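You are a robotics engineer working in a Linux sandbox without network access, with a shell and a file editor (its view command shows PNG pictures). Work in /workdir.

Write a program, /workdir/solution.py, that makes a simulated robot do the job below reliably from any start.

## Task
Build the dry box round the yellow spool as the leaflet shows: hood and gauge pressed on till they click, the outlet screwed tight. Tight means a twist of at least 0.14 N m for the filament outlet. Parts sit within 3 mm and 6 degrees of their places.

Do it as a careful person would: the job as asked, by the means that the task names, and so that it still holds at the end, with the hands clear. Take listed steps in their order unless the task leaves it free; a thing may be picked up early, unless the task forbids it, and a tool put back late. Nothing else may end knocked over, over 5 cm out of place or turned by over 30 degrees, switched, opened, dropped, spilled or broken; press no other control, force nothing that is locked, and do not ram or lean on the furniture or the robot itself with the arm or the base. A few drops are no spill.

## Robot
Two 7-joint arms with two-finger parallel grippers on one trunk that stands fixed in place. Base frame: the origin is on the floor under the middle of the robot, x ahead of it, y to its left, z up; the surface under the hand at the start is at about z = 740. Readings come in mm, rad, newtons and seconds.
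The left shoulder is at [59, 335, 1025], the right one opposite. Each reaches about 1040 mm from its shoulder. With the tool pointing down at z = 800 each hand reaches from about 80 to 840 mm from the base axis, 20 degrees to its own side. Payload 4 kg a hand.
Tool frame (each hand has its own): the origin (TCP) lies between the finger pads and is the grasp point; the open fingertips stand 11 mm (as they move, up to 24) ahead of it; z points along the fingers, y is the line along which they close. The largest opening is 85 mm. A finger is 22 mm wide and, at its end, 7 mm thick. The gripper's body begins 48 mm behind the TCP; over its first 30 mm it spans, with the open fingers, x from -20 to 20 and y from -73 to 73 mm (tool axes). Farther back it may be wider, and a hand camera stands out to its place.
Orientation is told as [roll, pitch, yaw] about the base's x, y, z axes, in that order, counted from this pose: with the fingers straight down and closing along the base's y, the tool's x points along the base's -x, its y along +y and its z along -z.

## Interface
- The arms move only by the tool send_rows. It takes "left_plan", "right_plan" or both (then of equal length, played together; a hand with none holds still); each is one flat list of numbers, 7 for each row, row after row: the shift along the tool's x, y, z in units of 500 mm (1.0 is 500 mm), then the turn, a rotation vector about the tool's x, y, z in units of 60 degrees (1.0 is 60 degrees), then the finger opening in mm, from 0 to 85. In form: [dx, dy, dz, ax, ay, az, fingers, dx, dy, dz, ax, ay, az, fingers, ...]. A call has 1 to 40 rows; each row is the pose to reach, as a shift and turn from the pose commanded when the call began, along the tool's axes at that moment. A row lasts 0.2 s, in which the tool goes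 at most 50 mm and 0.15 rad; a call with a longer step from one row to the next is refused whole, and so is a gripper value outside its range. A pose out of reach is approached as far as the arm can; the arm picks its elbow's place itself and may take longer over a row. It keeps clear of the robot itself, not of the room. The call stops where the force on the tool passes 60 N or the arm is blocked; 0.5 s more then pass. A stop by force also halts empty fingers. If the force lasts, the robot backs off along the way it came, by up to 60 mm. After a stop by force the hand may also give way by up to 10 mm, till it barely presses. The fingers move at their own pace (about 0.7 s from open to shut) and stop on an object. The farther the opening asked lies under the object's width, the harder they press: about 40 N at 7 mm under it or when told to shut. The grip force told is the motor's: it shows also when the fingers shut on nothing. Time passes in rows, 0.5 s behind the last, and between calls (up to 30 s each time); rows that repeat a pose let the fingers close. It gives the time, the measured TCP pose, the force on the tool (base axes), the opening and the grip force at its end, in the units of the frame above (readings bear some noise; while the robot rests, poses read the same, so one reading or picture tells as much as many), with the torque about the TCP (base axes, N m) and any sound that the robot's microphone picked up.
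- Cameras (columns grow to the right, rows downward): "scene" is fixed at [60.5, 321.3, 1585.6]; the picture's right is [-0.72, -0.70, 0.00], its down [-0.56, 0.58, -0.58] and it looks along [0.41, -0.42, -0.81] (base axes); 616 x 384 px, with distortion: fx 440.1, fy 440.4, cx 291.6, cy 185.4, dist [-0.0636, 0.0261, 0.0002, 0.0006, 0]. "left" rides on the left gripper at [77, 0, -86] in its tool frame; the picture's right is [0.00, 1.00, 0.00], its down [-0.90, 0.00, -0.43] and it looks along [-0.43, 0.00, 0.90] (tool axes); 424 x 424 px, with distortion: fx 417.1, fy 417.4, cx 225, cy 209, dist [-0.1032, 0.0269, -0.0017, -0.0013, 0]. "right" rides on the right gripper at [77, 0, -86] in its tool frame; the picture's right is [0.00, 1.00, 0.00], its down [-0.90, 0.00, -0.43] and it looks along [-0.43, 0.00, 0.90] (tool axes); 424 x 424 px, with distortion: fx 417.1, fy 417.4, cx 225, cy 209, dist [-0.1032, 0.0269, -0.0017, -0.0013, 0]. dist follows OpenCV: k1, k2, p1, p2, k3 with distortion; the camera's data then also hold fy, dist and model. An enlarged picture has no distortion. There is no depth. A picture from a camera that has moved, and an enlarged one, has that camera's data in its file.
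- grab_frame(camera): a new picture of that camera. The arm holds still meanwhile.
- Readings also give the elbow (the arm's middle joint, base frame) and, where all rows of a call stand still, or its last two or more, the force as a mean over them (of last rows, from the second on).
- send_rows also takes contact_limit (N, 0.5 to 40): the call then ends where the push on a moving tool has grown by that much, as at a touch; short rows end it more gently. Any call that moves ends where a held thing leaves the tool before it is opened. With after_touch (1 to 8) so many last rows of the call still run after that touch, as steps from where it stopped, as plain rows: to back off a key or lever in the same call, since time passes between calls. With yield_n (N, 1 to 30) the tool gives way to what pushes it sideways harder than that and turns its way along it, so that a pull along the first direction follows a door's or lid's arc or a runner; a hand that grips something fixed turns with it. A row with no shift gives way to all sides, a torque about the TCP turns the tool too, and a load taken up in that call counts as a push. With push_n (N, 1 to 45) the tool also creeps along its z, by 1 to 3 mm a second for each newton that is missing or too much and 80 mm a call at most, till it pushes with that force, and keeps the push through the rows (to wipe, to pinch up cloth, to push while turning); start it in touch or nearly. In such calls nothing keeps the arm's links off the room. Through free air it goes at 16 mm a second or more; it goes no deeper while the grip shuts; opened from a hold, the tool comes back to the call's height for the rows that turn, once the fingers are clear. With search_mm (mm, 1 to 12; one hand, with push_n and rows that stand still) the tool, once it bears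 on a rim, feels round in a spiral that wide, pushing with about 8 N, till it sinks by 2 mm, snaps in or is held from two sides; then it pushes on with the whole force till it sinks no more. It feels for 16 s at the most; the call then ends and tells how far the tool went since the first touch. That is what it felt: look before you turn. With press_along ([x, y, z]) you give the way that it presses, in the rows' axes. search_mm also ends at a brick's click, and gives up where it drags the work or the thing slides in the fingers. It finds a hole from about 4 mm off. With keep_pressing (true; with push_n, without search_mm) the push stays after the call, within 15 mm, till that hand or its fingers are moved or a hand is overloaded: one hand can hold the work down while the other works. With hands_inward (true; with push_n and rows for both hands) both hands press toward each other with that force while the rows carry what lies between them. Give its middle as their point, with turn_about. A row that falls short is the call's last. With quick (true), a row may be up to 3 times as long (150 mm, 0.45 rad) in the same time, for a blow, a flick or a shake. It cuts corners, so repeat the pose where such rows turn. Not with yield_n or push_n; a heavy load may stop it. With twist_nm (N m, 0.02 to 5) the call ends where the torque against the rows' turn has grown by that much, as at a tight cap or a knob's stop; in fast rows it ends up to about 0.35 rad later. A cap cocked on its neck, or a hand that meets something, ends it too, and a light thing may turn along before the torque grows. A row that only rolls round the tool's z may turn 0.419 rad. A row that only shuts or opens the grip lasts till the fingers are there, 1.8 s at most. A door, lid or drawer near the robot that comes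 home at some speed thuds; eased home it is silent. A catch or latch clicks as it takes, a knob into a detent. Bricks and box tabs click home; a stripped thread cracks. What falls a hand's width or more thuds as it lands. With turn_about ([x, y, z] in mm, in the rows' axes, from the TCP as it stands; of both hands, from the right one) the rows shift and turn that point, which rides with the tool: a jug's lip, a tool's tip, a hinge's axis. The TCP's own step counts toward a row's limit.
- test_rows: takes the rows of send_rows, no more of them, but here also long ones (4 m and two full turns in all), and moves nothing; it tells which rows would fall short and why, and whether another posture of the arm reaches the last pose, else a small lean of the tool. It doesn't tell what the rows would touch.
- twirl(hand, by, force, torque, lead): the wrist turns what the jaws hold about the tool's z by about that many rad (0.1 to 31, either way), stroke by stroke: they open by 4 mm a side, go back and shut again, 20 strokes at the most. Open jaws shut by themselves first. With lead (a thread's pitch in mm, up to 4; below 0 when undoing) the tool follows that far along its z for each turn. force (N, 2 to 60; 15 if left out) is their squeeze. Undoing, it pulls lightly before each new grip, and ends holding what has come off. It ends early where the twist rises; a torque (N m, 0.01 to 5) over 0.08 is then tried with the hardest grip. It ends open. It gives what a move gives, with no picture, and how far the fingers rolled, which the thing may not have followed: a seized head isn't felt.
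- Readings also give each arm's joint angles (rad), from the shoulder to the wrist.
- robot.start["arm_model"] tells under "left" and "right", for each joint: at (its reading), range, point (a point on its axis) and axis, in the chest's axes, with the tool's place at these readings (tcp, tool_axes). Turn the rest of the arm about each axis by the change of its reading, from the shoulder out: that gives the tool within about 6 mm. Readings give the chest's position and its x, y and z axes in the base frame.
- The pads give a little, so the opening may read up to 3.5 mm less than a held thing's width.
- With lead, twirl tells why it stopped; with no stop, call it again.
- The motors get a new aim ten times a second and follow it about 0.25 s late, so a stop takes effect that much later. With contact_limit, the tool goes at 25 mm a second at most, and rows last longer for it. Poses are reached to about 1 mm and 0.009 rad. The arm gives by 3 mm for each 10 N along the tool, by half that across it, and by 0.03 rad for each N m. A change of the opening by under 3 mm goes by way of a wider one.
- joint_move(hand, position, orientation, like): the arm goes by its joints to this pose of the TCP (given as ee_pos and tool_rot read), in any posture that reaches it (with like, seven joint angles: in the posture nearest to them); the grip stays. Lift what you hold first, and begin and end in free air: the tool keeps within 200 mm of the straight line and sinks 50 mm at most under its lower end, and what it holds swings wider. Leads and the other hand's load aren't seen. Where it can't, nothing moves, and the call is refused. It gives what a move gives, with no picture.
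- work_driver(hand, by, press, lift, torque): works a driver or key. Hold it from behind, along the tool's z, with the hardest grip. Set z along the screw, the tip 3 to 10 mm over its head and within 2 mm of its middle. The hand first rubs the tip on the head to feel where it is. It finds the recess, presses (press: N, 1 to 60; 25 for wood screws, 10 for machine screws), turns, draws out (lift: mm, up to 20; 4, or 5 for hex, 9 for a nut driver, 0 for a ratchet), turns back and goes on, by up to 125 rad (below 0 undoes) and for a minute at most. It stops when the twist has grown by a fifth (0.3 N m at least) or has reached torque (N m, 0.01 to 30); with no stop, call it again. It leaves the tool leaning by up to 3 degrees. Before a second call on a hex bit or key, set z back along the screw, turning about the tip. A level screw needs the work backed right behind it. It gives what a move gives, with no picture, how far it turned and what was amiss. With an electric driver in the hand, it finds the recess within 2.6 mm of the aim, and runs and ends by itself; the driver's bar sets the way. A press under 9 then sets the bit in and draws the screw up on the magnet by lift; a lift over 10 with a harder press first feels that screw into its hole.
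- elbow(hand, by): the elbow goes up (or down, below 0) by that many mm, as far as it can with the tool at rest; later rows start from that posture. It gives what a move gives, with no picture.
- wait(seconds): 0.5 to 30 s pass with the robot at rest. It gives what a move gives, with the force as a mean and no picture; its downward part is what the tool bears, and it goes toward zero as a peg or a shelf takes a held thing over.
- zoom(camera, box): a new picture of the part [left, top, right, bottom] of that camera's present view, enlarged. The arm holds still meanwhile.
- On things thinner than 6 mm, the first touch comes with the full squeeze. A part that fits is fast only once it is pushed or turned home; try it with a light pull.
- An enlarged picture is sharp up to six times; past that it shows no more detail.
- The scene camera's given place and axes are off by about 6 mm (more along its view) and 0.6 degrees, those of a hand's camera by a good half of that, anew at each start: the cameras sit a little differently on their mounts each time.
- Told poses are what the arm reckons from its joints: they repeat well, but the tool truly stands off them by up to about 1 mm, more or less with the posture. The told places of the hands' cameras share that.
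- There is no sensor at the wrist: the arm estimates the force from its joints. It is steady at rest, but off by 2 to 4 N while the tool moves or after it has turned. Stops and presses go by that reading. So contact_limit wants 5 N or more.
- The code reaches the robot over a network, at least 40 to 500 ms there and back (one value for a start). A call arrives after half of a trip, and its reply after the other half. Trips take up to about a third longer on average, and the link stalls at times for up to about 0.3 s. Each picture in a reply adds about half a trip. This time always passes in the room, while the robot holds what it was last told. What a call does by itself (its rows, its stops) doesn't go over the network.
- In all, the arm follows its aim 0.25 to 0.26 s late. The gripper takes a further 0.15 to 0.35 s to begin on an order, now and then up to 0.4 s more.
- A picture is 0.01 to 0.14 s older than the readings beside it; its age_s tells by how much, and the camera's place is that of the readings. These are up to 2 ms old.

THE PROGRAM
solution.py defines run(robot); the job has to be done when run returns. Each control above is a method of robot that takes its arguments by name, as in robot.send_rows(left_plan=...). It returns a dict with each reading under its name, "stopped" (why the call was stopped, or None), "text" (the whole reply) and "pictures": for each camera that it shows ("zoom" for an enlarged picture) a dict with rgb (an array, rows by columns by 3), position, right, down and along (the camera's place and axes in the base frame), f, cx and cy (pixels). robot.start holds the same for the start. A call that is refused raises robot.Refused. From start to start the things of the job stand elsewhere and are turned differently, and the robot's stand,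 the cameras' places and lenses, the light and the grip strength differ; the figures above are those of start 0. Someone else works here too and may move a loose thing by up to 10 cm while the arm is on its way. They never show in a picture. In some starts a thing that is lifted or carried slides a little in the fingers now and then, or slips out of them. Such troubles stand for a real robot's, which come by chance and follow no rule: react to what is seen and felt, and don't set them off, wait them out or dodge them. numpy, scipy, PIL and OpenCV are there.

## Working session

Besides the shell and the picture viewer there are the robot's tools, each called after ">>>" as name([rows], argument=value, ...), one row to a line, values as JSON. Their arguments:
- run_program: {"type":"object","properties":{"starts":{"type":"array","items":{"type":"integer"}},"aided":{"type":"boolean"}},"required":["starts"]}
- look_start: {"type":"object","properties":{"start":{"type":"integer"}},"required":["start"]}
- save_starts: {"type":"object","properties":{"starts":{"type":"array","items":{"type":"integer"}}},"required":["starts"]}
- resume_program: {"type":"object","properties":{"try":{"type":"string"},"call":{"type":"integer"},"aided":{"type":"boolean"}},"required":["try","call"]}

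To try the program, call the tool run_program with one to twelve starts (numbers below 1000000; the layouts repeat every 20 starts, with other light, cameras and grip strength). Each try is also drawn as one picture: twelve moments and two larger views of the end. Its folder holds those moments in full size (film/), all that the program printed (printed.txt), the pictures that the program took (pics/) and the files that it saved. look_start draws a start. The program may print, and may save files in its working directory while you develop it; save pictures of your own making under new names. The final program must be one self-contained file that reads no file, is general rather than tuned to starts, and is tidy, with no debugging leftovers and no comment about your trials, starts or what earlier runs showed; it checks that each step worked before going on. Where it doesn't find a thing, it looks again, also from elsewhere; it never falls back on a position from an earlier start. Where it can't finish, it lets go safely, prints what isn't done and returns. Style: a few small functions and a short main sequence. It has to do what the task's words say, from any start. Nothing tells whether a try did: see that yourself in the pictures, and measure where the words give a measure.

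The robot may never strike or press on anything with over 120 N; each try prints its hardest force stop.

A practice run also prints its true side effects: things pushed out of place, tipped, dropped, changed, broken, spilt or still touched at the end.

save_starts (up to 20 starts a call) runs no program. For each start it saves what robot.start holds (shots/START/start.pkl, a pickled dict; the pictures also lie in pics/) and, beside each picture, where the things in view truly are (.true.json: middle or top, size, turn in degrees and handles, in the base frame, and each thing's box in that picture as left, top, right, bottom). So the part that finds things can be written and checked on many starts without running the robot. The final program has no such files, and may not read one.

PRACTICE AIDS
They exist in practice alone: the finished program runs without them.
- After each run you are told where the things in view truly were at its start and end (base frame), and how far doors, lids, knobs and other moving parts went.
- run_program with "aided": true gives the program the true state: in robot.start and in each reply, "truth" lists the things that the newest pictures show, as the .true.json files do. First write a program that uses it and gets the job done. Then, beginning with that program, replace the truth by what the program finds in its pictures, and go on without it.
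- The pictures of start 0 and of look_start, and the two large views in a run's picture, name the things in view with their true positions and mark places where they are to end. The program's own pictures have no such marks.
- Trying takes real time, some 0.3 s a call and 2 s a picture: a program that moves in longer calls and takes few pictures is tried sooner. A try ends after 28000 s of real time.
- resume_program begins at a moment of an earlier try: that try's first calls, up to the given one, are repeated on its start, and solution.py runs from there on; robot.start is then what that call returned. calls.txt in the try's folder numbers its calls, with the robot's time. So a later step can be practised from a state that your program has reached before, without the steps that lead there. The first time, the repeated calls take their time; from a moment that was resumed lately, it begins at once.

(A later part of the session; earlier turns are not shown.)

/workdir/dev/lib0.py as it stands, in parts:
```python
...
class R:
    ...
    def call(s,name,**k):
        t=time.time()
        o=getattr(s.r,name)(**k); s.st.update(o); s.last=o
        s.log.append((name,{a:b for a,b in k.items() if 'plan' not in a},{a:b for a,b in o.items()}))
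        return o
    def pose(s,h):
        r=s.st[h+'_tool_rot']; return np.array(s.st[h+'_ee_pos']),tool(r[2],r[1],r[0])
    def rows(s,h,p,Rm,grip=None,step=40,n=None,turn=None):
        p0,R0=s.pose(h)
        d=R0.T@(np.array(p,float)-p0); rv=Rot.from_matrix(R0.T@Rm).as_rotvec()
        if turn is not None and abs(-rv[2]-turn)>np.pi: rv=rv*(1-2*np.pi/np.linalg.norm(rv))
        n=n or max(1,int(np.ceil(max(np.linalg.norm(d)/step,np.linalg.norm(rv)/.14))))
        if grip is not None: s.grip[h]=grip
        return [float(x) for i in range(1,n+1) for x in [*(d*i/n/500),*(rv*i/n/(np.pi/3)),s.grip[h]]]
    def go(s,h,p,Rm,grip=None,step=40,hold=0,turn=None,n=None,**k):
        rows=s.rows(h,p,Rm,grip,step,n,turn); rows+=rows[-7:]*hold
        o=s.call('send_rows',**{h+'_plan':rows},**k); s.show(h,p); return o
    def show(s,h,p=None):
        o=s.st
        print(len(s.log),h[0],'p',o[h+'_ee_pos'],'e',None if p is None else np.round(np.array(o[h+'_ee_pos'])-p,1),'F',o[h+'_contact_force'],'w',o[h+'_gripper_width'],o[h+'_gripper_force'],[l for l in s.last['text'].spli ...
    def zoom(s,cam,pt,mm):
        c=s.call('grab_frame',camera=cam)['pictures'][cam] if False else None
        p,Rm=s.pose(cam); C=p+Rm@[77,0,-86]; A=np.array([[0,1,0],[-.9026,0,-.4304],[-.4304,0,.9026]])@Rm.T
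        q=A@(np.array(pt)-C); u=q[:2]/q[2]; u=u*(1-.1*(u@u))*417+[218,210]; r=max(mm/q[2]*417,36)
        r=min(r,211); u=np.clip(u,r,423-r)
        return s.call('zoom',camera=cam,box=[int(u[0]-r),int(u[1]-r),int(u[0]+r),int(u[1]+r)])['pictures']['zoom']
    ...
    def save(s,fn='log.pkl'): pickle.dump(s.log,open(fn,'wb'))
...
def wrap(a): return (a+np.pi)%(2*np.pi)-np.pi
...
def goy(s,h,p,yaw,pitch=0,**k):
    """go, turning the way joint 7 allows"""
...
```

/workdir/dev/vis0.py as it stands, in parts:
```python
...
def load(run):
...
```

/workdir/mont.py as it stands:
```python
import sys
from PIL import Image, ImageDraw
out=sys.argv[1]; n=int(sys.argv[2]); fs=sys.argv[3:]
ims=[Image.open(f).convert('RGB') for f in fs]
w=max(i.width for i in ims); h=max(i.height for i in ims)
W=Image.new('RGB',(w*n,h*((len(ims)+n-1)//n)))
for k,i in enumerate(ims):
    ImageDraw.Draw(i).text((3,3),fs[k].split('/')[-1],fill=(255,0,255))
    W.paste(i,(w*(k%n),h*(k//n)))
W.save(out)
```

>>> resume_program(try="009_start4", call=109, aided=true)

```text
start 4: the program ran to its end; ended at 177 s after 17 calls; force stops 0; side effects: db hood is still touched; picture: runs/015_start4/film.png
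truly, at the start (base frame, mm): dry box base middle [551.0, 27.0, 760.0], turned 165.0 degrees; spool roller middle [342.0, 73.0, 753.0], turned -122.0 degrees; spool roller middle [320.0, 165.0, 753.0], turned -93.0 degrees; desiccant pod middle [377.0, -250.0, 749.0], turned 117.0 degrees; small filament spool middle [486.0, 197.0, 817.0], turned -11.0 degrees; dry box hood middle [539.0, -293.0, 840.0], turned -48.0 degrees; humidity gauge middle [308.0, -108.0, 749.0], turned 142.0 degrees; filament outlet middle [421.0, -102.0, 754.0], turned -47.0 degrees; spool chock middle [486.0, 197.0, 753.0], turned -11.0 degrees; outlet stand middle [325.0, -30.0, 747.0], turned -90.0 degrees; dry box leaflet middle [808.0, -9.0, 873.0], turned -94.0 degrees; red motor lead middle [449.0, -450.0, 743.0]
truly, at the end (base frame, mm): dry box base middle [550.0, 27.0, 783.0], turned 165.0 degrees; spool roller middle [509.0, 38.0, 797.0], turned 165.0 degrees; spool roller middle [590.0, 16.0, 796.0], turned 165.0 degrees; desiccant pod middle [550.0, 27.0, 782.0], turned 98.0 degrees; small filament spool middle [550.0, 27.0, 864.0], turned -15.0 degrees; dry box hood middle [550.0, 27.0, 873.0], turned 165.0 degrees; humidity gauge middle [308.0, -108.0, 749.0], turned 142.0 degrees; filament outlet middle [421.0, -102.0, 754.0], turned -47.0 degrees; spool chock middle [485.0, 197.0, 753.0], turned -11.0 degrees; dry box leaflet middle [808.0, -9.0, 873.0], turned -94.0 degrees; outlet stand middle [325.0, -30.0, 747.0], turned -90.0 degrees
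1 r p [547.7, 28.0, 963.4] e None F [-1.9, -0.2, 7.8] w 16.1 37.3 []
2 r p [547.7, 28.0, 963.4] e None F [-2.9, -1.1, 11.7] w 16.1 38.2 []
3 r p [547.7, 28.1, 963.4] e None F [-3.0, -2.2, 16.7] w 16.1 37.7 []
4 r p [547.8, 28.1, 963.4] e None F [-5.7, -3.7, 21.8] w 16.1 38.0 []
5 r p [547.8, 28.1, 963.3] e None F [-4.5, -4.4, 26.4] w 16.1 37.6 []
6 r p [547.9, 28.2, 963.3] e None F [-5.4, -4.6, 31.7] w 16.1 37.6 []
7 r p [547.9, 28.2, 963.3] e None F [-6.5, -5.7, 37.0] w 16.1 38.6 []
8 r p [548.0, 28.3, 963.2] e None F [-8.4, -6.6, 41.8] w 16.1 37.6 []
      [(' base', [552.0, 28.0, 760.0], 0), (' hood', [552.0, 28.0, 850.0], 0), ('gauge', [308.0, -108.0, 749.0], 0)]
10 r p [548.0, 28.4, 963.2] e None F [-5.8, -4.2, 30.8] w 16.1 38.0 []
11 r p [548.1, 28.4, 963.2] e None F [-3.4, -3.3, 19.8] w 16.1 37.9 []
12 r p [548.1, 28.3, 963.2] e None F [-0.8, -1.8, 8.0] w 16.1 37.6 []
13 r p [548.1, 28.3, 963.2] e None F [1.5, 0.0, -2.0] w 16.1 38.1 []
14 r p [547.0, 27.9, 968.3] e None F [-0.7, -1.8, -9.6] w 16.1 37.7 []
15 r p [547.1, 27.9, 978.2] e None F [-0.5, -0.6, -11.3] w 16.1 37.6 []
16 r p [547.4, 28.0, 986.1] e None F [-1.2, -1.6, -11.4] w 16.1 37.6 []
      [(' base', [550.0, 27.0, 783.0], 0), (' hood', [550.0, 27.0, 873.0], 0), ('gauge', [308.0, -108.0, 749.0], 0)]
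```

```bash
cd /workdir; cat > dev/e10.py <<'EOF'
def report(r,names):
    print('     ',[(t['name'][-5:],t['centre'],t['tilt']) for t in r.st['truth'] if t['name'] in names])
def raw(r,h,rows,**k):
    o=r.call('send_rows',**{h+'_plan':[float(x) for q in rows for x in [0,0,q[0]/500,0,0,0,q[1]]]},**k); r.show(h); r.grip[h]=rows[-1][1]
def run(robot):
    r=R(robot); h='right'
    print([l for l in robot.start['text'].split('\n') if not l.startswith(('left','chest'))])
    for k in range(3):
        raw(r,h,[(-2,0),(-4,0),(-6,0),(-8,0),(-8,0),(-8,0),(-8,0)])
    r.call('grab_frame',camera='scene'); report(r,['humidity gauge','dry box hood','dry box base'])
EOF
cat dev/lib0.py dev/e10.py > solution.py
```

```text
(no output)
```

>>> resume_program(try="009_start4", call=109, aided=true)

```text
start 4: the program ran to its end; ended at 151 s after 4 calls; force stops 0; side effects: db hood is still touched; picture: runs/016_start4/film.png
truly, at the start (base frame, mm): dry box base middle [551.0, 27.0, 760.0], turned 165.0 degrees; spool roller middle [342.0, 73.0, 753.0], turned -122.0 degrees; spool roller middle [320.0, 165.0, 753.0], turned -93.0 degrees; desiccant pod middle [377.0, -250.0, 749.0], turned 117.0 degrees; small filament spool middle [486.0, 197.0, 817.0], turned -11.0 degrees; dry box hood middle [539.0, -293.0, 840.0], turned -48.0 degrees; humidity gauge middle [308.0, -108.0, 749.0], turned 142.0 degrees; filament outlet middle [421.0, -102.0, 754.0], turned -47.0 degrees; spool chock middle [486.0, 197.0, 753.0], turned -11.0 degrees; outlet stand middle [325.0, -30.0, 747.0], turned -90.0 degrees; dry box leaflet middle [808.0, -9.0, 873.0], turned -94.0 degrees; red motor lead middle [449.0, -450.0, 743.0]
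truly, at the end (base frame, mm): dry box base middle [549.0, 28.0, 783.0], turned 165.0 degrees; spool roller middle [509.0, 38.0, 798.0], turned 165.0 degrees; spool roller middle [590.0, 16.0, 797.0], turned 165.0 degrees; desiccant pod middle [550.0, 27.0, 782.0], turned 98.0 degrees; small filament spool middle [550.0, 27.0, 865.0], turned -15.0 degrees; dry box hood middle [550.0, 27.0, 874.0], turned 165.0 degrees; humidity gauge middle [308.0, -108.0, 749.0], turned 142.0 degrees; filament outlet middle [421.0, -102.0, 754.0], turned -47.0 degrees; spool chock middle [485.0, 197.0, 753.0], turned -11.0 degrees; dry box leaflet middle [808.0, -9.0, 873.0], turned -94.0 degrees; outlet stand middle [325.0, -30.0, 747.0], turned -90.0 degrees
['time: 145.2', 'right_ee_pos: [547.7, 28.2, 963.4]', 'right_tool_rot: [0.002, 0.003, 2.88]', 'right_contact_force: [-1.5, -0.2, -1.2]', 'right_wrist_torque: [0.11, -0.27, -0.08]', 'right_gripper_width: 16.1', 'right_gripper_force: 38.4', 'right_joint angles: [0.791, 0.785, 0.368, 0.974, -0.257, 1.421, -0.747]', 'right_elbow: [274.8, -122.1, 1321.0]', "right joints allow a turn about the tool's z of: [2.618, -4.189]", 'heard: snap', "stopped in row 11 (right hand): the force on the tool changed by as much as was asked; the commanded pose now lies on the row's line, as far along as the tool got"]
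1 r p [547.0, 27.7, 969.3] e None F [-1.4, -1.6, -10.7] w 16.1 37.9 []
2 r p [547.5, 27.5, 978.9] e None F [-2.0, -1.5, -10.5] w 16.1 37.5 []
3 r p [547.4, 27.4, 986.7] e None F [-0.9, -0.3, -11.7] w 16.1 38.1 []
      [(' base', [549.0, 28.0, 783.0], 1), (' hood', [550.0, 27.0, 874.0], 1), ('gauge', [308.0, -108.0, 749.0], 0)]
```

>>> resume_program(try="011_start4", call=149, aided=true)

```text
start 4: the program ran to its end; ended at 205 s after 4 calls; force stops 0; side effects: db gauge is still touched; picture: runs/017_start4/film.png
truly, at the start (base frame, mm): dry box base middle [551.0, 27.0, 760.0], turned 165.0 degrees; spool roller middle [342.0, 73.0, 753.0], turned -122.0 degrees; spool roller middle [320.0, 165.0, 753.0], turned -93.0 degrees; desiccant pod middle [377.0, -250.0, 749.0], turned 117.0 degrees; small filament spool middle [486.0, 197.0, 817.0], turned -11.0 degrees; dry box hood middle [539.0, -293.0, 840.0], turned -48.0 degrees; humidity gauge middle [308.0, -108.0, 749.0], turned 142.0 degrees; filament outlet middle [421.0, -102.0, 754.0], turned -47.0 degrees; spool chock middle [486.0, 197.0, 753.0], turned -11.0 degrees; outlet stand middle [325.0, -30.0, 747.0], turned -90.0 degrees; dry box leaflet middle [808.0, -9.0, 873.0], turned -94.0 degrees; red motor lead middle [449.0, -450.0, 743.0]
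truly, at the end (base frame, mm): dry box base middle [551.0, 27.0, 760.0], turned 165.0 degrees; spool roller middle [510.0, 38.0, 774.0], turned 165.0 degrees; spool roller middle [592.0, 16.0, 774.0], turned 165.0 degrees; desiccant pod middle [552.0, 27.0, 759.0], turned 98.0 degrees; small filament spool middle [551.0, 27.0, 842.0], turned -15.0 degrees; dry box hood middle [551.0, 26.0, 873.0], turned 165.0 degrees; humidity gauge middle [598.0, 14.0, 954.0], turned 140.0 degrees; filament outlet middle [421.0, -102.0, 754.0], turned -47.0 degrees; dry box leaflet middle [808.0, -9.0, 873.0], turned -94.0 degrees; spool chock middle [485.0, 197.0, 753.0], turned -11.0 degrees; outlet stand middle [325.0, -30.0, 747.0], turned -90.0 degrees
['time: 198.9', 'right_ee_pos: [599.6, 13.9, 953.6]', 'right_tool_rot: [-0.002, 0.003, 2.873]', 'right_contact_force: [1.0, -0.2, 1.3]', 'right_wrist_torque: [0.08, 0.19, 0.25]', 'right_gripper_width: 44.4', 'right_gripper_force: 37.9', 'right_joint angles: [0.513, 0.894, -0.155, 0.77, 0.124, 1.482, -0.89]', 'right_elbow: [347.8, -174.1, 1289.0]', "right joints allow a turn about the tool's z of: [2.443, -4.189]", 'heard: pop, snap', "stopped in row 10 (right hand): the force on the tool changed by as much as was asked; the commanded pose now lies on the row's line, as far along as the tool got"]
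1 r p [598.7, 14.7, 960.5] e None F [0.5, 0.4, -4.6] w 44.4 37.4 []
2 r p [599.1, 13.8, 969.7] e None F [1.4, 1.0, -4.3] w 44.4 37.0 []
3 r p [598.8, 13.9, 977.3] e None F [1.0, -1.3, -2.6] w 44.4 37.6 []
      [(' base', [551.0, 27.0, 760.0], 0), (' hood', [551.0, 26.0, 873.0], 1), ('gauge', [598.0, 14.0, 954.0], 1)]
```

```bash
cd /workdir; cat > dev/e11.py <<'EOF'
def report(r,names):
    print('     ',[(t['name'][-5:],t['centre'],t['tilt']) for t in r.st['truth'] if t['name'] in names])
def raw(r,h,rows,**k):
    o=r.call('send_rows',**{h+'_plan':[float(x) for q in rows for x in [0,0,q[0]/500,0,0,0,q[1]]]},**k); r.show(h); print('      T',o[h+'_wrist_torque']); r.grip[h]=rows[-1][1]
    return o
def run(robot):
    r=R(robot); h='right'
    print([l for l in robot.start['text'].split('\n') if l.startswith(('right_ee','heard'))])
    b=np.array([551,27,0.]); by=np.radians(164.7); ex=np.array([np.cos(by),np.sin(by),0]); c=b-50*ex
    r.goy(h,c+[0,0,961],by,hold=1,grip=0,step=5)
    for k in range(8):
        o=raw(r,h,[(.5,0),(1,0),(1.5,0),(1.5,0),(1.5,0)])
        if 'snap' in o['text']: break
    for f in (5,8,11,14,17,20,23,26,30,35,40):
        o=raw(r,h,[(0,0)]*6,push_n=f,yield_n=2)
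        if 'pop' in o['text']: break
    r.call('grab_frame',camera='scene'); report(r,['humidity gauge','dry box hood','dry box base'])
EOF
cat dev/lib0.py dev/e11.py > solution.py
```

```text
(no output)
```

>>> resume_program(try="011_start4", call=147, aided=true)

```text
start 4: the program ran to its end; ended at 213 s after 11 calls; force stops 0; side effects: db gauge is still touched; picture: runs/018_start4/film.png
truly, at the start (base frame, mm): dry box base middle [551.0, 27.0, 760.0], turned 165.0 degrees; spool roller middle [342.0, 73.0, 753.0], turned -122.0 degrees; spool roller middle [320.0, 165.0, 753.0], turned -93.0 degrees; desiccant pod middle [377.0, -250.0, 749.0], turned 117.0 degrees; small filament spool middle [486.0, 197.0, 817.0], turned -11.0 degrees; dry box hood middle [539.0, -293.0, 840.0], turned -48.0 degrees; humidity gauge middle [308.0, -108.0, 749.0], turned 142.0 degrees; filament outlet middle [421.0, -102.0, 754.0], turned -47.0 degrees; spool chock middle [486.0, 197.0, 753.0], turned -11.0 degrees; outlet stand middle [325.0, -30.0, 747.0], turned -90.0 degrees; dry box leaflet middle [808.0, -9.0, 873.0], turned -94.0 degrees; red motor lead middle [449.0, -450.0, 743.0]
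truly, at the end (base frame, mm): dry box base middle [551.0, 28.0, 760.0], turned 165.0 degrees; spool roller middle [510.0, 38.0, 774.0], turned 165.0 degrees; spool roller middle [592.0, 16.0, 774.0], turned 165.0 degrees; desiccant pod middle [552.0, 27.0, 759.0], turned 98.0 degrees; small filament spool middle [551.0, 27.0, 842.0], turned -15.0 degrees; dry box hood middle [551.0, 28.0, 850.0], turned 165.0 degrees; humidity gauge middle [599.0, 14.0, 931.0], turned 142.0 degrees; filament outlet middle [421.0, -102.0, 754.0], turned -47.0 degrees; dry box leaflet middle [808.0, -9.0, 873.0], turned -94.0 degrees; spool chock middle [485.0, 197.0, 753.0], turned -11.0 degrees; outlet stand middle [325.0, -30.0, 747.0], turned -90.0 degrees
['right_ee_pos: [600.1, 13.1, 976.3]']
1 r p [599.3, 14.5, 959.9] e [ 0.1  0.7 -1.1] F [-2.8, -0.8, -1.0] w 44.9 37.1 []
2 r p [599.4, 14.4, 959.4] e None F [-2.6, -0.1, -0.2] w 44.9 37.9 []
      T [-0.04, -0.33, 0.2]
3 r p [599.6, 14.3, 956.7] e None F [-0.5, 0.1, -1.1] w 44.9 37.3 []
      T [-0.13, -0.09, 0.16]
4 r p [599.4, 14.3, 956.5] e None F [0.9, -0.2, -0.2] w 44.9 37.5 []
      T [-0.17, -0.2, 0.18]
5 r p [599.4, 13.9, 954.7] e None F [1.9, -1.7, 0.8] w 44.9 37.4 []
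      T [0.07, -0.12, 0.21]
6 r p [599.8, 13.9, 953.4] e None F [1.6, -1.9, 2.9] w 44.9 37.7 ['heard: snap']
      T [0.06, -0.15, 0.22]
7 r p [599.9, 14.0, 953.4] e None F [-0.5, -2.1, 4.8] w 44.9 37.4 []
      T [0.13, -0.13, 0.15]
8 r p [599.8, 13.8, 953.3] e None F [-0.1, -1.6, 7.3] w 44.9 37.2 []
      T [0.03, -0.03, 0.12]
9 r p [599.8, 13.9, 953.3] e None F [-0.3, -1.6, 11.1] w 44.9 37.0 []
      T [-0.06, 0.06, 0.1]
10 r p [599.8, 14.0, 953.1] e None F [-0.2, -2.3, 13.6] w 44.9 37.6 ['heard: pop']
      T [-0.22, -0.2, 0.13]
      [(' base', [551.0, 28.0, 760.0], 0), (' hood', [551.0, 28.0, 850.0], 0), ('gauge', [599.0, 14.0, 931.0], 0)]
```

```bash
cd /workdir; cat > dev/e12.py <<'EOF'
def tip(w): return 57.15*np.sqrt(1-(w/114.3-.085)**2)-31.9
def report(r,names):
    print('     ',[(t['name'][-5:],t['centre'],t['yaw'],t['tilt']) for t in r.st['truth'] if t['name'] in names])
def raw(r,h,rows,**k):
    o=r.call('send_rows',**{h+'_plan':[float(x) for q in rows for x in [0,0,q[0]/500,0,0,0,q[1]]]},**k); r.show(h); r.grip[h]=rows[-1][1]
    return o
def inhand(r,h,mm=45,dz=15):
    p,Rm=r.pose(h); r.zoom(h,p+Rm@[0,0,dz],mm)
def pick(r,h,c,yaw,z,w,up=1000,opening=None):
    p=r.pose(h)[0]
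    if p[2]<up: r.goy(h,[p[0],p[1],up],r.st[h+'_tool_rot'][2])
    r.goy(h,[c[0],c[1],up],yaw,grip=85)
    r.goy(h,[c[0],c[1],z+20],yaw,grip=opening or min(85,w+20),hold=1)
    r.goy(h,[c[0],c[1],z],yaw,contact_limit=12)
    r.goy(h,[c[0],c[1],z],yaw,grip=0,hold=1); inhand(r,h)
    r.goy(h,[c[0],c[1],up],yaw,step=30); inhand(r,h)
def run(robot):
    r=R(robot); h='right'
    print([l for l in robot.start['text'].split('\n') if l.startswith(('right_ee','heard'))])
    b=np.array([551,27,0.]); by=np.radians(164.7); ex=np.array([np.cos(by),np.sin(by),0]); o=np.array([420.55,-102,754])
    raw(r,h,[(-1,60)]*2+[(-20,60),(-50,60)])
    pick(r,h,o,by,740+12+tip(26),26)
    c=b+54.4*ex
    r.goy(h,c+[0,0,1000],by,hold=1); r.goy(h,c+[0,0,972],by,hold=1,step=8)
    for k in range(12):
        o=raw(r,h,[(.5,0),(1,0),(1.5,0),(1.5,0),(1.5,0)])
        if o['right_contact_force'][2]>3: break
    inhand(r,h); report(r,['filament outlet'])
    for k in range(5):
        o=r.call('twirl',hand=h,by=6.28,force=15,torque=.2,lead=1.5); r.show(h); print(o['right_wrist_torque'],o['right_tool_rot'],o['time'])
        inhand(r,h); report(r,['filament outlet','dry box hood'])
        if 'twist' in o['text']: break
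    r.save()
EOF
cat dev/lib0.py dev/e12.py > solution.py
```

```text
(no output)
```

>>> resume_program(try="018_start4", call=153, aided=true)

```text
start 4: the program ran to its end; ended at 340 s after 24 calls; force stops 0; side effects: db hood is still touched; picture: runs/019_start4/film.png
truly, at the start (base frame, mm): dry box base middle [551.0, 27.0, 760.0], turned 165.0 degrees; spool roller middle [342.0, 73.0, 753.0], turned -122.0 degrees; spool roller middle [320.0, 165.0, 753.0], turned -93.0 degrees; desiccant pod middle [377.0, -250.0, 749.0], turned 117.0 degrees; small filament spool middle [486.0, 197.0, 817.0], turned -11.0 degrees; dry box hood middle [539.0, -293.0, 840.0], turned -48.0 degrees; humidity gauge middle [308.0, -108.0, 749.0], turned 142.0 degrees; filament outlet middle [421.0, -102.0, 754.0], turned -47.0 degrees; spool chock middle [486.0, 197.0, 753.0], turned -11.0 degrees; outlet stand middle [325.0, -30.0, 747.0], turned -90.0 degrees; dry box leaflet middle [808.0, -9.0, 873.0], turned -94.0 degrees; red motor lead middle [449.0, -450.0, 743.0]
truly, at the end (base frame, mm): dry box base middle [550.0, 28.0, 760.0], turned 165.0 degrees; spool roller middle [509.0, 38.0, 774.0], turned 165.0 degrees; spool roller middle [591.0, 16.0, 774.0], turned 165.0 degrees; desiccant pod middle [550.0, 27.0, 759.0], turned 99.0 degrees; small filament spool middle [550.0, 26.0, 842.0], turned -15.0 degrees; dry box hood middle [550.0, 28.0, 850.0], turned 165.0 degrees; humidity gauge middle [598.0, 15.0, 931.0], turned 142.0 degrees; filament outlet middle [498.0, 42.0, 936.0], turned -44.0 degrees; spool chock middle [485.0, 197.0, 753.0], turned -11.0 degrees; outlet stand middle [325.0, -30.0, 747.0], turned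 -90.0 degrees; dry box leaflet middle [808.0, -9.0, 873.0], turned -94.0 degrees
['right_ee_pos: [599.8, 13.9, 953.6]', 'heard: snap']
1 r p [599.5, 14.1, 1002.2] e None F [-3.3, -0.5, -0.5] w 60.4 0.0 []
2 r p [420.1, -102.5, 1000.4] e [-0.4 -0.5  0.4] F [-0.9, -1.9, -1.4] w 85.2 0.0 []
3 r p [421.3, -101.6, 796.5] e [ 0.8  0.4 -0.2] F [-2.2, -1.1, -0.4] w 46.4 0.0 []
4 r p [420.7, -102.6, 776.8] e [ 0.1 -0.6  0.1] F [1.4, -0.4, 0.7] w 46.4 0.1 []
5 r p [420.7, -101.3, 777.5] e [0.1 0.7 0.8] F [0.7, -1.2, 0.2] w 25.6 37.6 []
7 r p [420.7, -103.0, 999.3] e [ 0.1 -1.  -0.7] F [-0.3, -0.4, -2.0] w 25.6 38.1 []
9 r p [499.8, 41.7, 999.7] e [ 1.3  0.3 -0.3] F [0.2, -1.8, 1.5] w 25.6 38.1 []
10 r p [498.0, 41.5, 972.6] e [-0.5  0.1  0.6] F [1.8, 0.3, 1.7] w 25.6 37.4 []
11 r p [498.0, 41.5, 970.7] e None F [0.1, 1.6, 0.9] w 25.6 37.5 []
12 r p [498.2, 41.4, 969.9] e None F [0.5, 1.2, 0.0] w 25.6 37.6 []
13 r p [498.2, 41.6, 967.7] e None F [-0.2, 0.9, 0.8] w 25.6 38.1 []
14 r p [498.1, 41.4, 966.7] e None F [0.3, 1.0, 0.1] w 25.6 37.7 []
15 r p [498.9, 41.4, 965.5] e None F [0.5, -0.4, -0.6] w 25.6 37.7 []
16 r p [498.2, 41.2, 964.5] e None F [0.8, -0.7, 2.2] w 25.6 37.6 []
17 r p [498.2, 41.2, 964.5] e None F [0.4, -0.8, 3.6] w 25.6 38.1 []
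      [('utlet', [498.0, 42.0, 941.0], -48.0, 0)]
19 r p [498.0, 41.4, 964.6] e None F [0.6, -0.9, -0.5] w 38.4 0.0 ['fingers rolled: 6.283', 'strokes: 4']
[0.06, -0.1, -0.01] [0.008, 0.007, 2.871] 264.6
      [(' hood', [550.0, 27.0, 850.0], 165.0, 0), ('utlet', [498.0, 42.0, 939.0], -48.0, 0)]
21 r p [497.7, 42.2, 964.2] e None F [-0.6, 1.7, -1.3] w 38.4 0.0 ['fingers rolled: 6.283', 'strokes: 4']
[-0.27, -0.33, -0.09] [0.009, 0.007, 2.868] 298.5
      [(' hood', [550.0, 27.0, 850.0], 165.0, 0), ('utlet', [498.0, 42.0, 938.0], -48.0, 0)]
23 r p [498.1, 42.5, 963.9] e None F [0.1, -0.4, 0.4] w 38.4 0.0 ['fingers rolled: 5.707', 'strokes: 5', 'stopped: the twist at the wrist rose to the torque asked for']
[0.0, -0.23, -0.05] [0.016, -0.002, -2.272] 339.9
      [(' hood', [550.0, 28.0, 850.0], 165.0, 0), ('utlet', [498.0, 42.0, 936.0], -44.0, 0)]
```

```bash
cd /workdir; cd runs/019_start4; ls pics film | tr '\n' ' '; python ../../mont.py /tmp/m.png 3 $(ls pics/*.png | tail -6)
```

```text
film: 00_194s.png 01_206s.png 02_206s.png 03_217s.png 04_229s.png 05_229s.png 06_265s.png 07_265s.png 08_298s.png 09_340s.png 10_340s.png 11_340s.png  pics: 198_zoom.json 198_zoom.png 201_zoom.json 201_zoom.png 212_zoom.json 212_zoom.png 215_zoom.json 215_zoom.png 218_zoom.json 218_zoom.png 221_zoom.json 221_zoom.png 
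```

View /tmp/m.png

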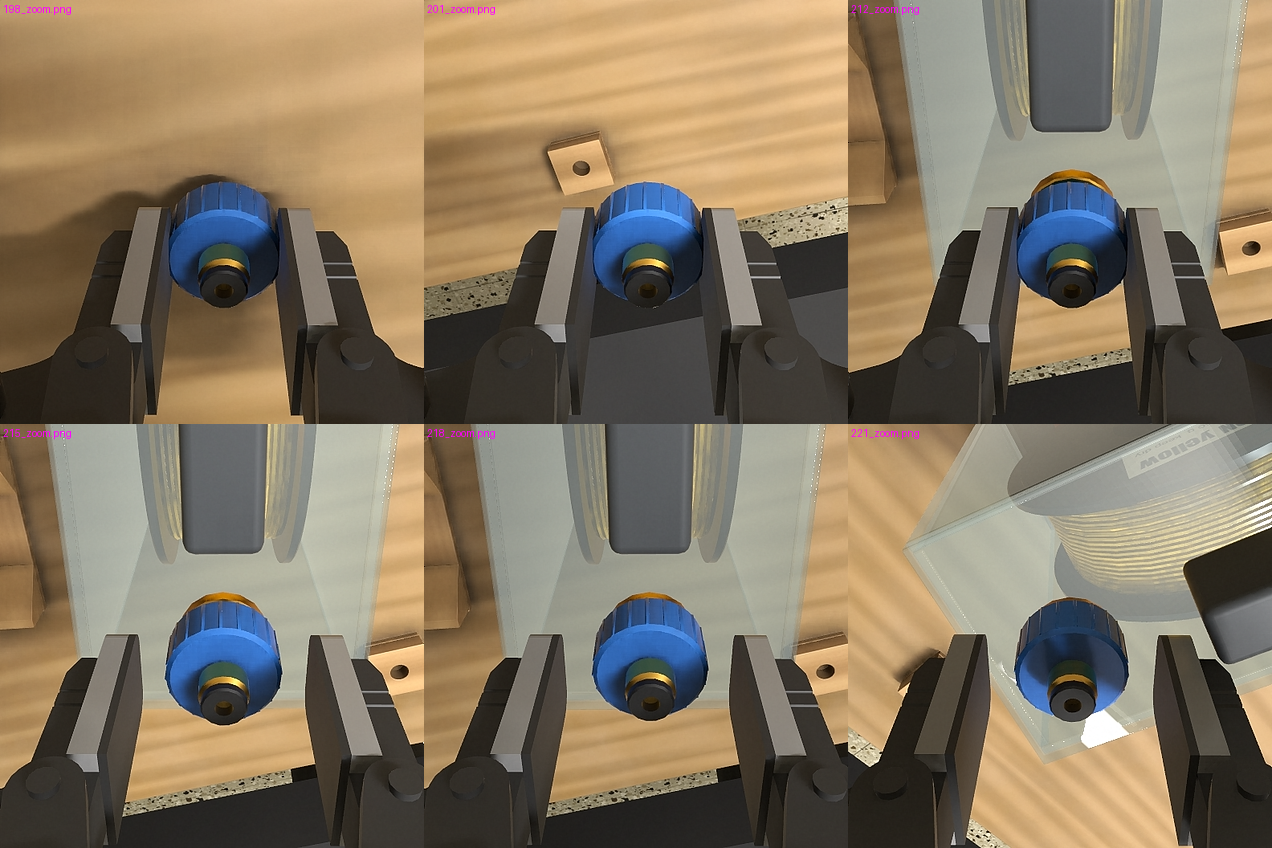

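```bash
cd /workdir; python -c "
import pickle
L=pickle.load(open('runs/019_start4/log.pkl','rb'))
n,k,o=L[-2]; print(o['text']); print([x for x in o])
for t in L[-1][2]['truth']: print(t)
"; cat runs/019_start4/calls.txt | tail -8
```

```text
time: 339.9
left_ee_pos: [299.2, 498.9, 1103.6]
left_tool_rot: [0.002, 0.0, 1.206]
left_contact_force: [-2.4, -0.1, -1.4]
left_mean force: [-2.35, -0.11, -1.4]
left_wrist_torque: [-0.26, -0.44, 0.16]
left_gripper_width: 85.2
left_gripper_force: 0.0
left_joint angles: [0.11, -0.082, 0.67, 1.737, 0.054, 1.471, 2.487]
left_elbow: [30.0, 340.0, 1444.0]
right_ee_pos: [498.1, 42.5, 963.9]
right_tool_rot: [0.016, -0.002, -2.272]
right_contact_force: [0.1, -0.4, 0.4]
right_mean force: [-0.34, -0.34, 0.33]
right_wrist_torque: [0.0, -0.23, -0.05]
right_gripper_width: 38.4
right_gripper_force: 0.0
right_joint angles: [0.595, 0.712, -0.239, 1.108, 0.176, 1.34, 0.051]
right_elbow: [289.9, -181.0, 1344.0]
chest position: [0.1, 0.0, 1024.7]
chest axes: [[1.0, 0.0, 0.0], [0.0, 1.0, 0.0], [0.0, 0.0, 1.0]]
fingers rolled: 5.707
strokes: 5
stopped: the twist at the wrist rose to the torque asked for
['stopped', 'text', 'time', 'left_ee_pos', 'left_tool_rot', 'left_contact_force', 'left_mean force', 'left_wrist_torque', 'left_gripper_width', 'left_gripper_force', 'left_joint angles', 'left_elbow', 'right_ee_pos', 'right_tool_rot', 'right_contact_force', 'right_mean force', 'right_wrist_torque', 'right_gripper_width', 'right_gripper_force', 'right_joint angles', 'right_elbow', 'chest position', 'chest axes', 'fingers rolled', 'strokes', 'truth', 'pictures']
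{'name': 'dry box base', 'centre': [550.0, 28.0, 760.0], 'size': [168.0, 84.0, 40.0], 'yaw': 165.0, 'tilt': 0, 'foot_top_z': [740.0, 780.0]}
{'name': 'spool roller', 'centre': [509.0, 38.0, 774.0], 'size': [26.0, 26.0, 64.0], 'yaw': 165.0, 'tilt': 90, 'foot_top_z': [757.0, 791.0]}
{'name': 'spool roller', 'centre': [591.0, 16.0, 774.0], 'size': [26.0, 26.0, 64.0], 'yaw': 165.0, 'tilt': 90, 'foot_top_z': [759.0, 789.0]}
{'name': 'desiccant pod', 'centre': [550.0, 27.0, 759.0], 'size': [44.0, 44.0, 18.0], 'yaw': 99.0, 'tilt': 0, 'foot_top_z': [750.0, 768.0]}
{'name': 'small filament spool', 'centre': [550.0, 26.0, 842.0], 'size': [140.0, 140.0, 44.0], 'yaw': -15.0, 'tilt': 90, 'foot_top_z': [771.0, 912.0]}
{'name': 'dry box hood', 'centre': [550.0, 28.0, 850.0], 'size': [161.0, 77.0, 200.0], 'yaw': 165.0, 'tilt': 0, 'foot_top_z': [750.0, 950.0]}
{'name': 'humidity gauge', 'centre': [598.0, 15.0, 931.0], 'size': [45.0, 45.0, 19.0], 'yaw': 142.0, 'tilt': 0, 'foot_top_z': [921.0, 940.0]}
{'name': 'filament outlet', 'centre': [498.0, 42.0, 936.0], 'size': [26.0, 26.0, 28.0], 'yaw': -44.0, 'tilt': 0, 'foot_top_z': [922.0, 950.0]}
{'name': 'spool chock', 'centre': [485.0, 197.0, 753.0], 'size': [112.0, 64.0, 26.0], 'yaw': -11.0, 'tilt': 0, 'foot_top_z': [740.0, 766.0]}
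{'name': 'outlet stand', 'centre': [325.0, -30.0, 747.0], 'size': [36.0, 36.0, 14.0], 'yaw': -90.0, 'tilt': 0, 'foot_top_z': [740.0, 754.0]}
{'name': 'dry box leaflet', 'centre': [808.0, -9.0, 873.0], 'size': [420.0, 193.0, 265.0], 'yaw': -94.0, 'tilt': 0, 'foot_top_z': [740.0, 1005.0]}
170 231.9 s send_rows
171 232.0 s zoom
172 264.6 s twirl
173 264.7 s zoom
174 298.5 s twirl
175 298.6 s zoom
176 339.9 s twirl
177 340.1 s zoom
```

```bash
cd /workdir; cat > dev/e13.py <<'EOF'
def report(r,names):
    print('     ',[(t['name'][-5:],t['centre'],t['yaw'],t['tilt']) for t in r.st['truth'] if t['name'] in names])
def raw(r,h,rows,**k):
    o=r.call('send_rows',**{h+'_plan':[float(x) for q in rows for x in [0,0,q[0]/500,0,0,q[1]/(np.pi/3),q[2]]]},**k)
    print(len(r.log),o[h+'_ee_pos'],o[h+'_tool_rot'][2],'F',o[h+'_contact_force'],'Tz',o[h+'_wrist_torque'][2],o[h+'_gripper_width'],o[h+'_gripper_force'],[l for l in o['text'].split('\n') if l.startswith(('heard','stopped'))])
    return o
def run(robot):
    r=R(robot); h='right'
    raw(r,h,[(3,-.35,34),(3,-.7,34)]); r.call('zoom',camera=h,box=[130,200,300,370])
    tot=0
    for k in range(6):
        raw(r,h,[(0,0,0)]*2)
        if k<3: raw(r,h,[(.1,.35,0),(.2,.7,0),(.3,1.05,0),(.35,1.4,0)]); tot+=1.4
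        else:
            for j in range(10):
                o=raw(r,h,[(.03,.07,0),(.03,.14,0),(.03,.14,0)]); tot+=.14
                if 'heard' in o['text']: break
        r.call('zoom',camera=h,box=[130,200,300,370]); print(tot); report(r,['filament outlet','dry box hood'])
        if k>2 and 'heard' in o['text']: break
        raw(r,h,[(0,0,34)]*2+[(0,-.35*i,34) for i in (1,2,3,4)])
    r.save()
EOF
cat dev/lib0.py dev/e13.py > solution.py
```

```text
(no output)
```

>>> resume_program(try="019_start4", call=174, aided=true)

```text
start 4: the program crashed; ended at 299 s after 1 calls; force stops 0; side effects: none; picture: runs/020_start4/film.png
truly, at the start (base frame, mm): dry box base middle [551.0, 27.0, 760.0], turned 165.0 degrees; spool roller middle [342.0, 73.0, 753.0], turned -122.0 degrees; spool roller middle [320.0, 165.0, 753.0], turned -93.0 degrees; desiccant pod middle [377.0, -250.0, 749.0], turned 117.0 degrees; small filament spool middle [486.0, 197.0, 817.0], turned -11.0 degrees; dry box hood middle [539.0, -293.0, 840.0], turned -48.0 degrees; humidity gauge middle [308.0, -108.0, 749.0], turned 142.0 degrees; filament outlet middle [421.0, -102.0, 754.0], turned -47.0 degrees; spool chock middle [486.0, 197.0, 753.0], turned -11.0 degrees; outlet stand middle [325.0, -30.0, 747.0], turned -90.0 degrees; dry box leaflet middle [808.0, -9.0, 873.0], turned -94.0 degrees; red motor lead middle [449.0, -450.0, 743.0]
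truly, at the end (base frame, mm): dry box base middle [550.0, 27.0, 760.0], turned 165.0 degrees; spool roller middle [509.0, 38.0, 774.0], turned 165.0 degrees; spool roller middle [591.0, 16.0, 774.0], turned 165.0 degrees; desiccant pod middle [551.0, 27.0, 759.0], turned 98.0 degrees; small filament spool middle [550.0, 26.0, 842.0], turned -15.0 degrees; dry box hood middle [550.0, 27.0, 850.0], turned 165.0 degrees; humidity gauge middle [598.0, 14.0, 931.0], turned 142.0 degrees; filament outlet middle [498.0, 42.0, 938.0], turned -48.0 degrees; spool chock middle [485.0, 197.0, 753.0], turned -11.0 degrees; outlet stand middle [325.0, -30.0, 747.0], turned -90.0 degrees; dry box leaflet middle [808.0, -9.0, 873.0], turned -94.0 degrees
Traceback (most recent call last):
  File "solution.py", line 82, in run
    raw(r,h,[(3,-.35,34),(3,-.7,34)]); r.call('zoom',camera=h,box=[130,200,300,370])
    ~~~^^^^^^^^^^^^^^^^^^^^^^^^^^^^^^
  File "solution.py", line 77, in raw
    o=r.call('send_rows',**{h+'_plan':[float(x) for q in rows for x in [0,0,q[0]/500,0,0,q[1]/(np.pi/3),q[2]]]},**k)
  File "solution.py", line 10, in call
    o=getattr(s.r,name)(**k); s.st.update(o); s.last=o
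Refused: row 1 steps farther than a row can; nothing moved
```

```bash
cd /workdir; python - <<'EOF'
s=open('dev/e13.py').read()
s=s.replace("[(3,-.35,34),(3,-.7,34)]","[(3,0,34),(3,-.35,34),(3,-.7,34)]").replace("[(.1,.35,0),(.2,.7,0),(.3,1.05,0),(.35,1.4,0)]","[(.035*i,.14*i,0) for i in range(1,11)]")
open('dev/e13.py','w').write(s)
EOF
cat dev/lib0.py dev/e13.py > solution.py
```

```text
(no output)
```

>>> resume_program(try="019_start4", call=174, aided=true)

```text
start 4: the program ran to its end; ended at 347 s after 35 calls; force stops 0; side effects: db outlet is still touched; picture: runs/021_start4/film.png
truly, at the start (base frame, mm): dry box base middle [551.0, 27.0, 760.0], turned 165.0 degrees; spool roller middle [342.0, 73.0, 753.0], turned -122.0 degrees; spool roller middle [320.0, 165.0, 753.0], turned -93.0 degrees; desiccant pod middle [377.0, -250.0, 749.0], turned 117.0 degrees; small filament spool middle [486.0, 197.0, 817.0], turned -11.0 degrees; dry box hood middle [539.0, -293.0, 840.0], turned -48.0 degrees; humidity gauge middle [308.0, -108.0, 749.0], turned 142.0 degrees; filament outlet middle [421.0, -102.0, 754.0], turned -47.0 degrees; spool chock middle [486.0, 197.0, 753.0], turned -11.0 degrees; outlet stand middle [325.0, -30.0, 747.0], turned -90.0 degrees; dry box leaflet middle [808.0, -9.0, 873.0], turned -94.0 degrees; red motor lead middle [449.0, -450.0, 743.0]
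truly, at the end (base frame, mm): dry box base middle [548.0, 20.0, 760.0], turned 157.0 degrees; spool roller middle [509.0, 36.0, 774.0], turned 157.0 degrees; spool roller middle [587.0, 4.0, 774.0], turned 157.0 degrees; desiccant pod middle [548.0, 20.0, 759.0], turned 91.0 degrees; small filament spool middle [548.0, 19.0, 842.0], turned -23.0 degrees; dry box hood middle [547.0, 21.0, 850.0], turned 157.0 degrees; humidity gauge middle [593.0, 1.0, 931.0], turned 134.0 degrees; filament outlet middle [497.0, 42.0, 936.0], turned -56.0 degrees; spool chock middle [485.0, 197.0, 753.0], turned -11.0 degrees; outlet stand middle [325.0, -30.0, 747.0], turned -90.0 degrees; dry box leaflet middle [808.0, -9.0, 873.0], turned -94.0 degrees
8.0, 41.5, 960.9] -2.718 F [-0.6, -1.5, -0.4] Tz 0.09 25.9 38.1 []
4 [498.1, 41.5, 960.6] 2.169 F [0.8, -1.8, 0.8] Tz -0.14 25.9 37.6 []
1.4
      [(' hood', [550.0, 28.0, 850.0], 165.0, 0), ('utlet', [498.0, 42.0, 938.0], -128.0, 0)]
6 [497.6, 42.0, 960.2] -2.709 F [0.9, -0.4, 0.3] Tz -0.06 34.4 0.0 []
7 [497.7, 41.8, 960.2] -2.719 F [1.8, -2.7, -0.2] Tz -0.1 25.9 37.6 []
8 [497.9, 41.8, 959.8] 2.17 F [1.0, 0.8, 1.7] Tz -0.05 25.9 38.1 []
2.8
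      [(' hood', [550.0, 27.0, 850.0], 165.0, 0), ('utlet', [498.0, 42.0, 937.0], 152.0, 0)]
10 [498.1, 42.0, 959.3] -2.713 F [-0.4, 0.6, -0.4] Tz -0.06 34.4 0.0 []
11 [498.0, 42.0, 960.2] -2.715 F [-0.3, 0.5, 0.6] Tz -0.09 25.6 37.2 []
12 [497.5, 41.9, 959.9] 2.169 F [1.1, -1.6, 0.0] Tz 0.03 25.6 37.7 []
4.199999999999999
      [(' hood', [550.0, 29.0, 850.0], 166.0, 0), ('utlet', [497.0, 42.0, 937.0], 72.0, 0)]
14 [497.9, 41.5, 959.5] -2.712 F [0.9, 0.0, -0.2] Tz -0.02 34.4 0.1 []
15 [497.2, 42.1, 960.0] -2.714 F [-0.1, 1.8, 3.9] Tz -0.07 25.9 37.9 []
16 [497.3, 42.1, 960.0] -2.852 F [0.0, 0.1, 2.9] Tz 0.01 25.9 38.1 []
17 [497.3, 42.0, 960.0] -2.993 F [-0.3, 1.7, 2.1] Tz -0.01 25.9 37.7 []
18 [497.3, 42.0, 959.9] -3.135 F [-0.1, 1.2, 3.9] Tz -0.02 25.9 37.9 []
19 [497.3, 42.0, 959.9] 3.007 F [0.8, 0.7, 2.0] Tz 0.1 25.9 38.2 []
20 [497.3, 41.9, 959.9] 2.866 F [0.9, 0.3, 4.0] Tz -0.04 25.9 38.1 []
21 [497.3, 41.8, 959.8] 2.732 F [0.8, 0.1, 4.0] Tz 0.0 25.9 37.5 []
22 [497.2, 41.9, 959.8] 2.587 F [2.3, -0.5, 0.4] Tz 0.02 25.9 38.0 []
23 [497.1, 41.6, 959.8] 2.451 F [-0.5, 1.0, 1.8] Tz 0.03 25.9 37.9 []
24 [497.2, 41.6, 959.8] 2.313 F [0.7, -0.3, 0.3] Tz 0.06 25.9 37.7 []
25 [497.2, 41.8, 959.7] 2.171 F [0.7, 1.2, -0.1] Tz 0.01 25.9 37.7 []
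5.599999999999996
      [(' hood', [550.0, 29.0, 850.0], 166.0, 0), ('utlet', [497.0, 42.0, 937.0], -8.0, 0)]
27 [497.8, 42.2, 959.2] -2.714 F [-1.0, 0.7, 0.8] Tz 0.08 34.4 0.0 []
28 [497.9, 42.2, 960.1] -2.717 F [-0.4, 0.8, -0.8] Tz 0.09 25.6 38.4 []
29 [497.9, 42.1, 960.0] -2.859 F [0.6, -0.7, 4.1] Tz 0.14 25.6 38.2 []
30 [497.9, 41.9, 960.0] -2.99 F [0.0, 1.0, -0.4] Tz 0.03 25.6 37.6 []
31 [498.0, 41.9, 960.0] -3.13 F [2.0, 1.5, 1.1] Tz -0.08 25.6 37.8 []
32 [497.6, 41.4, 959.9] 3.016 F [2.9, 1.1, 1.2] Tz 0.02 25.6 37.8 []
33 [498.1, 41.5, 959.8] 2.88 F [0.6, 1.3, 1.6] Tz 0.11 25.6 37.8 []
34 [497.7, 41.3, 959.7] 2.74 F [1.4, -3.2, 1.9] Tz 0.01 25.6 38.1 ['heard: pop']
6.439999999999994
      [(' hood', [547.0, 21.0, 850.0], 157.0, 0), ('utlet', [497.0, 42.0, 936.0], -56.0, 0)]
```

```bash
cd /workdir; cat > dev/e14.py <<'EOF'
def report(r,names):
    print('     ',[(t['name'][-5:],t['centre'],t['yaw'],t['tilt']) for t in r.st['truth'] if t['name'] in names])
def show(o,h='right'):
    print(o['time'],o[h+'_ee_pos'],o[h+'_tool_rot'][2],'F',o[h+'_contact_force'],'Tz',o[h+'_wrist_torque'][2],o[h+'_gripper_width'],o.get('fingers rolled'),o.get('strokes'),[l for l in o['text'].split('\n') if l.startswith(('heard','stopped'))])
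def raw(r,h,rows,**k):
    o=r.call('send_rows',**{h+'_plan':[float(x) for q in rows for x in [0,0,q[0]/500,0,0,q[1]/(np.pi/3),q[2]]]},**k); show(o)
    return o
def run(robot):
    r=R(robot); h='right'
    raw(r,h,[(4,0,34),(4,.39,34),(4,.78,34)])
    by=np.radians(164.7)
    for t in (.05,.08,.11,.14,.17,.2,.25,.3,.4):
        o=r.call('twirl',hand=h,by=7 if t<.06 else 1.5,force=15,torque=t,lead=1.5); print(t,end=' '); show(o)
        r.call('zoom',camera=h,box=[130,200,300,370]); report(r,['filament outlet','dry box hood'])
        d=wrap(o[h+'_tool_rot'][2]-(by-.78)); n=int(abs(d)/.4)+1
        r.call('send_rows',right_plan=[float(x) for i in range(1,n+1) for x in [0,0,0,0,0,d*i/n/(np.pi/3),36]])
    r.save()
EOF
cat dev/lib0.py dev/e14.py > solution.py
```

```text
(no output)
```

>>> resume_program(try="019_start4", call=174, aided=true)

```text
start 4: the program ran to its end; ended at 453 s after 28 calls; force stops 0; side effects: none; picture: runs/022_start4/film.png
truly, at the start (base frame, mm): dry box base middle [551.0, 27.0, 760.0], turned 165.0 degrees; spool roller middle [342.0, 73.0, 753.0], turned -122.0 degrees; spool roller middle [320.0, 165.0, 753.0], turned -93.0 degrees; desiccant pod middle [377.0, -250.0, 749.0], turned 117.0 degrees; small filament spool middle [486.0, 197.0, 817.0], turned -11.0 degrees; dry box hood middle [539.0, -293.0, 840.0], turned -48.0 degrees; humidity gauge middle [308.0, -108.0, 749.0], turned 142.0 degrees; filament outlet middle [421.0, -102.0, 754.0], turned -47.0 degrees; spool chock middle [486.0, 197.0, 753.0], turned -11.0 degrees; outlet stand middle [325.0, -30.0, 747.0], turned -90.0 degrees; dry box leaflet middle [808.0, -9.0, 873.0], turned -94.0 degrees; red motor lead middle [449.0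, -450.0, 743.0]
truly, at the end (base frame, mm): dry box base middle [473.0, -9.0, 760.0], turned 64.0 degrees; spool roller middle [490.0, 29.0, 774.0], turned 64.0 degrees; spool roller middle [454.0, -47.0, 774.0], turned 64.0 degrees; desiccant pod middle [472.0, -10.0, 759.0], turned -2.0 degrees; small filament spool middle [471.0, -8.0, 842.0], turned -116.0 degrees; dry box hood middle [473.0, -9.0, 850.0], turned 64.0 degrees; humidity gauge middle [451.0, -54.0, 931.0], turned 41.0 degrees; filament outlet middle [497.0, 39.0, 936.0], turned -149.0 degrees; spool chock middle [485.0, 197.0, 753.0], turned -11.0 degrees; outlet stand middle [325.0, -30.0, 747.0], turned -90.0 degrees; dry box leaflet middle [808.0, -9.0, 873.0], turned -94.0 degrees
299.9 [497.5, 41.9, 959.3] 2.083 F [0.2, 0.9, -1.7] Tz 0.1 34.4 None None []
0.05 345.0 [498.0, 41.8, 959.8] -2.756 F [1.5, 0.9, 0.5] Tz -0.25 38.4 5.55 4 ['stopped: the twist at the wrist rose to the torque asked for']
      [(' hood', [550.0, 28.0, 850.0], 165.0, 0), ('utlet', [498.0, 42.0, 936.0], -27.0, 0)]
0.08 359.7 [497.8, 42.0, 959.9] 2.061 F [-1.0, 0.8, -1.0] Tz -0.02 38.4 0.017 2 ['stopped: the twist at the wrist rose to the torque asked for']
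      [(' hood', [550.0, 28.0, 850.0], 165.0, 0), ('utlet', [498.0, 42.0, 936.0], -30.0, 0)]
0.11 372.9 [497.9, 41.8, 960.2] 1.984 F [0.8, 1.8, -0.1] Tz -0.02 38.4 0.035 2 ['stopped: the twist at the wrist rose to the torque asked for']
      [(' hood', [550.0, 28.0, 850.0], 165.0, 0), ('utlet', [498.0, 42.0, 936.0], -37.0, 0)]
0.14 386.2 [498.0, 41.7, 960.4] 2.065 F [0.1, -0.6, 0.1] Tz -0.14 38.4 0.017 2 ['stopped: the twist at the wrist rose to the torque asked for']
      [(' hood', [550.0, 28.0, 850.0], 165.0, 0), ('utlet', [498.0, 42.0, 936.0], -41.0, 0)]
0.17 399.2 [497.9, 42.0, 960.3] 2.054 F [0.3, -0.2, -1.6] Tz -0.03 38.4 0.017 2 ['stopped: the twist at the wrist rose to the torque asked for']
      [(' hood', [550.0, 28.0, 850.0], 165.0, 0), ('utlet', [498.0, 42.0, 936.0], -43.0, 0)]
0.2 412.7 [498.1, 42.0, 960.3] 2.042 F [-0.1, 0.6, -0.3] Tz -0.15 38.4 0.035 2 ['stopped: the twist at the wrist rose to the torque asked for']
      [(' hood', [550.0, 26.0, 850.0], 162.0, 0), ('utlet', [498.0, 42.0, 936.0], -48.0, 0)]
0.25 426.2 [498.7, 42.3, 960.4] 1.974 F [0.6, -0.8, 0.4] Tz -0.09 38.4 0.035 2 ['stopped: the twist at the wrist rose to the torque asked for']
      [(' hood', [547.0, 20.0, 850.0], 155.0, 0), ('utlet', [498.0, 43.0, 936.0], -56.0, 0)]
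0.3 440.5 [498.8, 43.0, 960.5] 1.924 F [0.5, -0.7, 0.0] Tz -0.12 38.4 0.017 2 ['stopped: the twist at the wrist rose to the torque asked for']
      [(' hood', [545.0, 14.0, 850.0], 149.0, 0), ('utlet', [499.0, 42.0, 936.0], -63.0, 0)]
0.4 450.3 [499.0, 40.2, 961.5] 0.592 F [-2.9, 0.6, 0.4] Tz 0.02 38.4 1.501 2 []
      [(' hood', [473.0, -9.0, 850.0], 64.0, 0), ('utlet', [497.0, 39.0, 936.0], -149.0, 0)]
```

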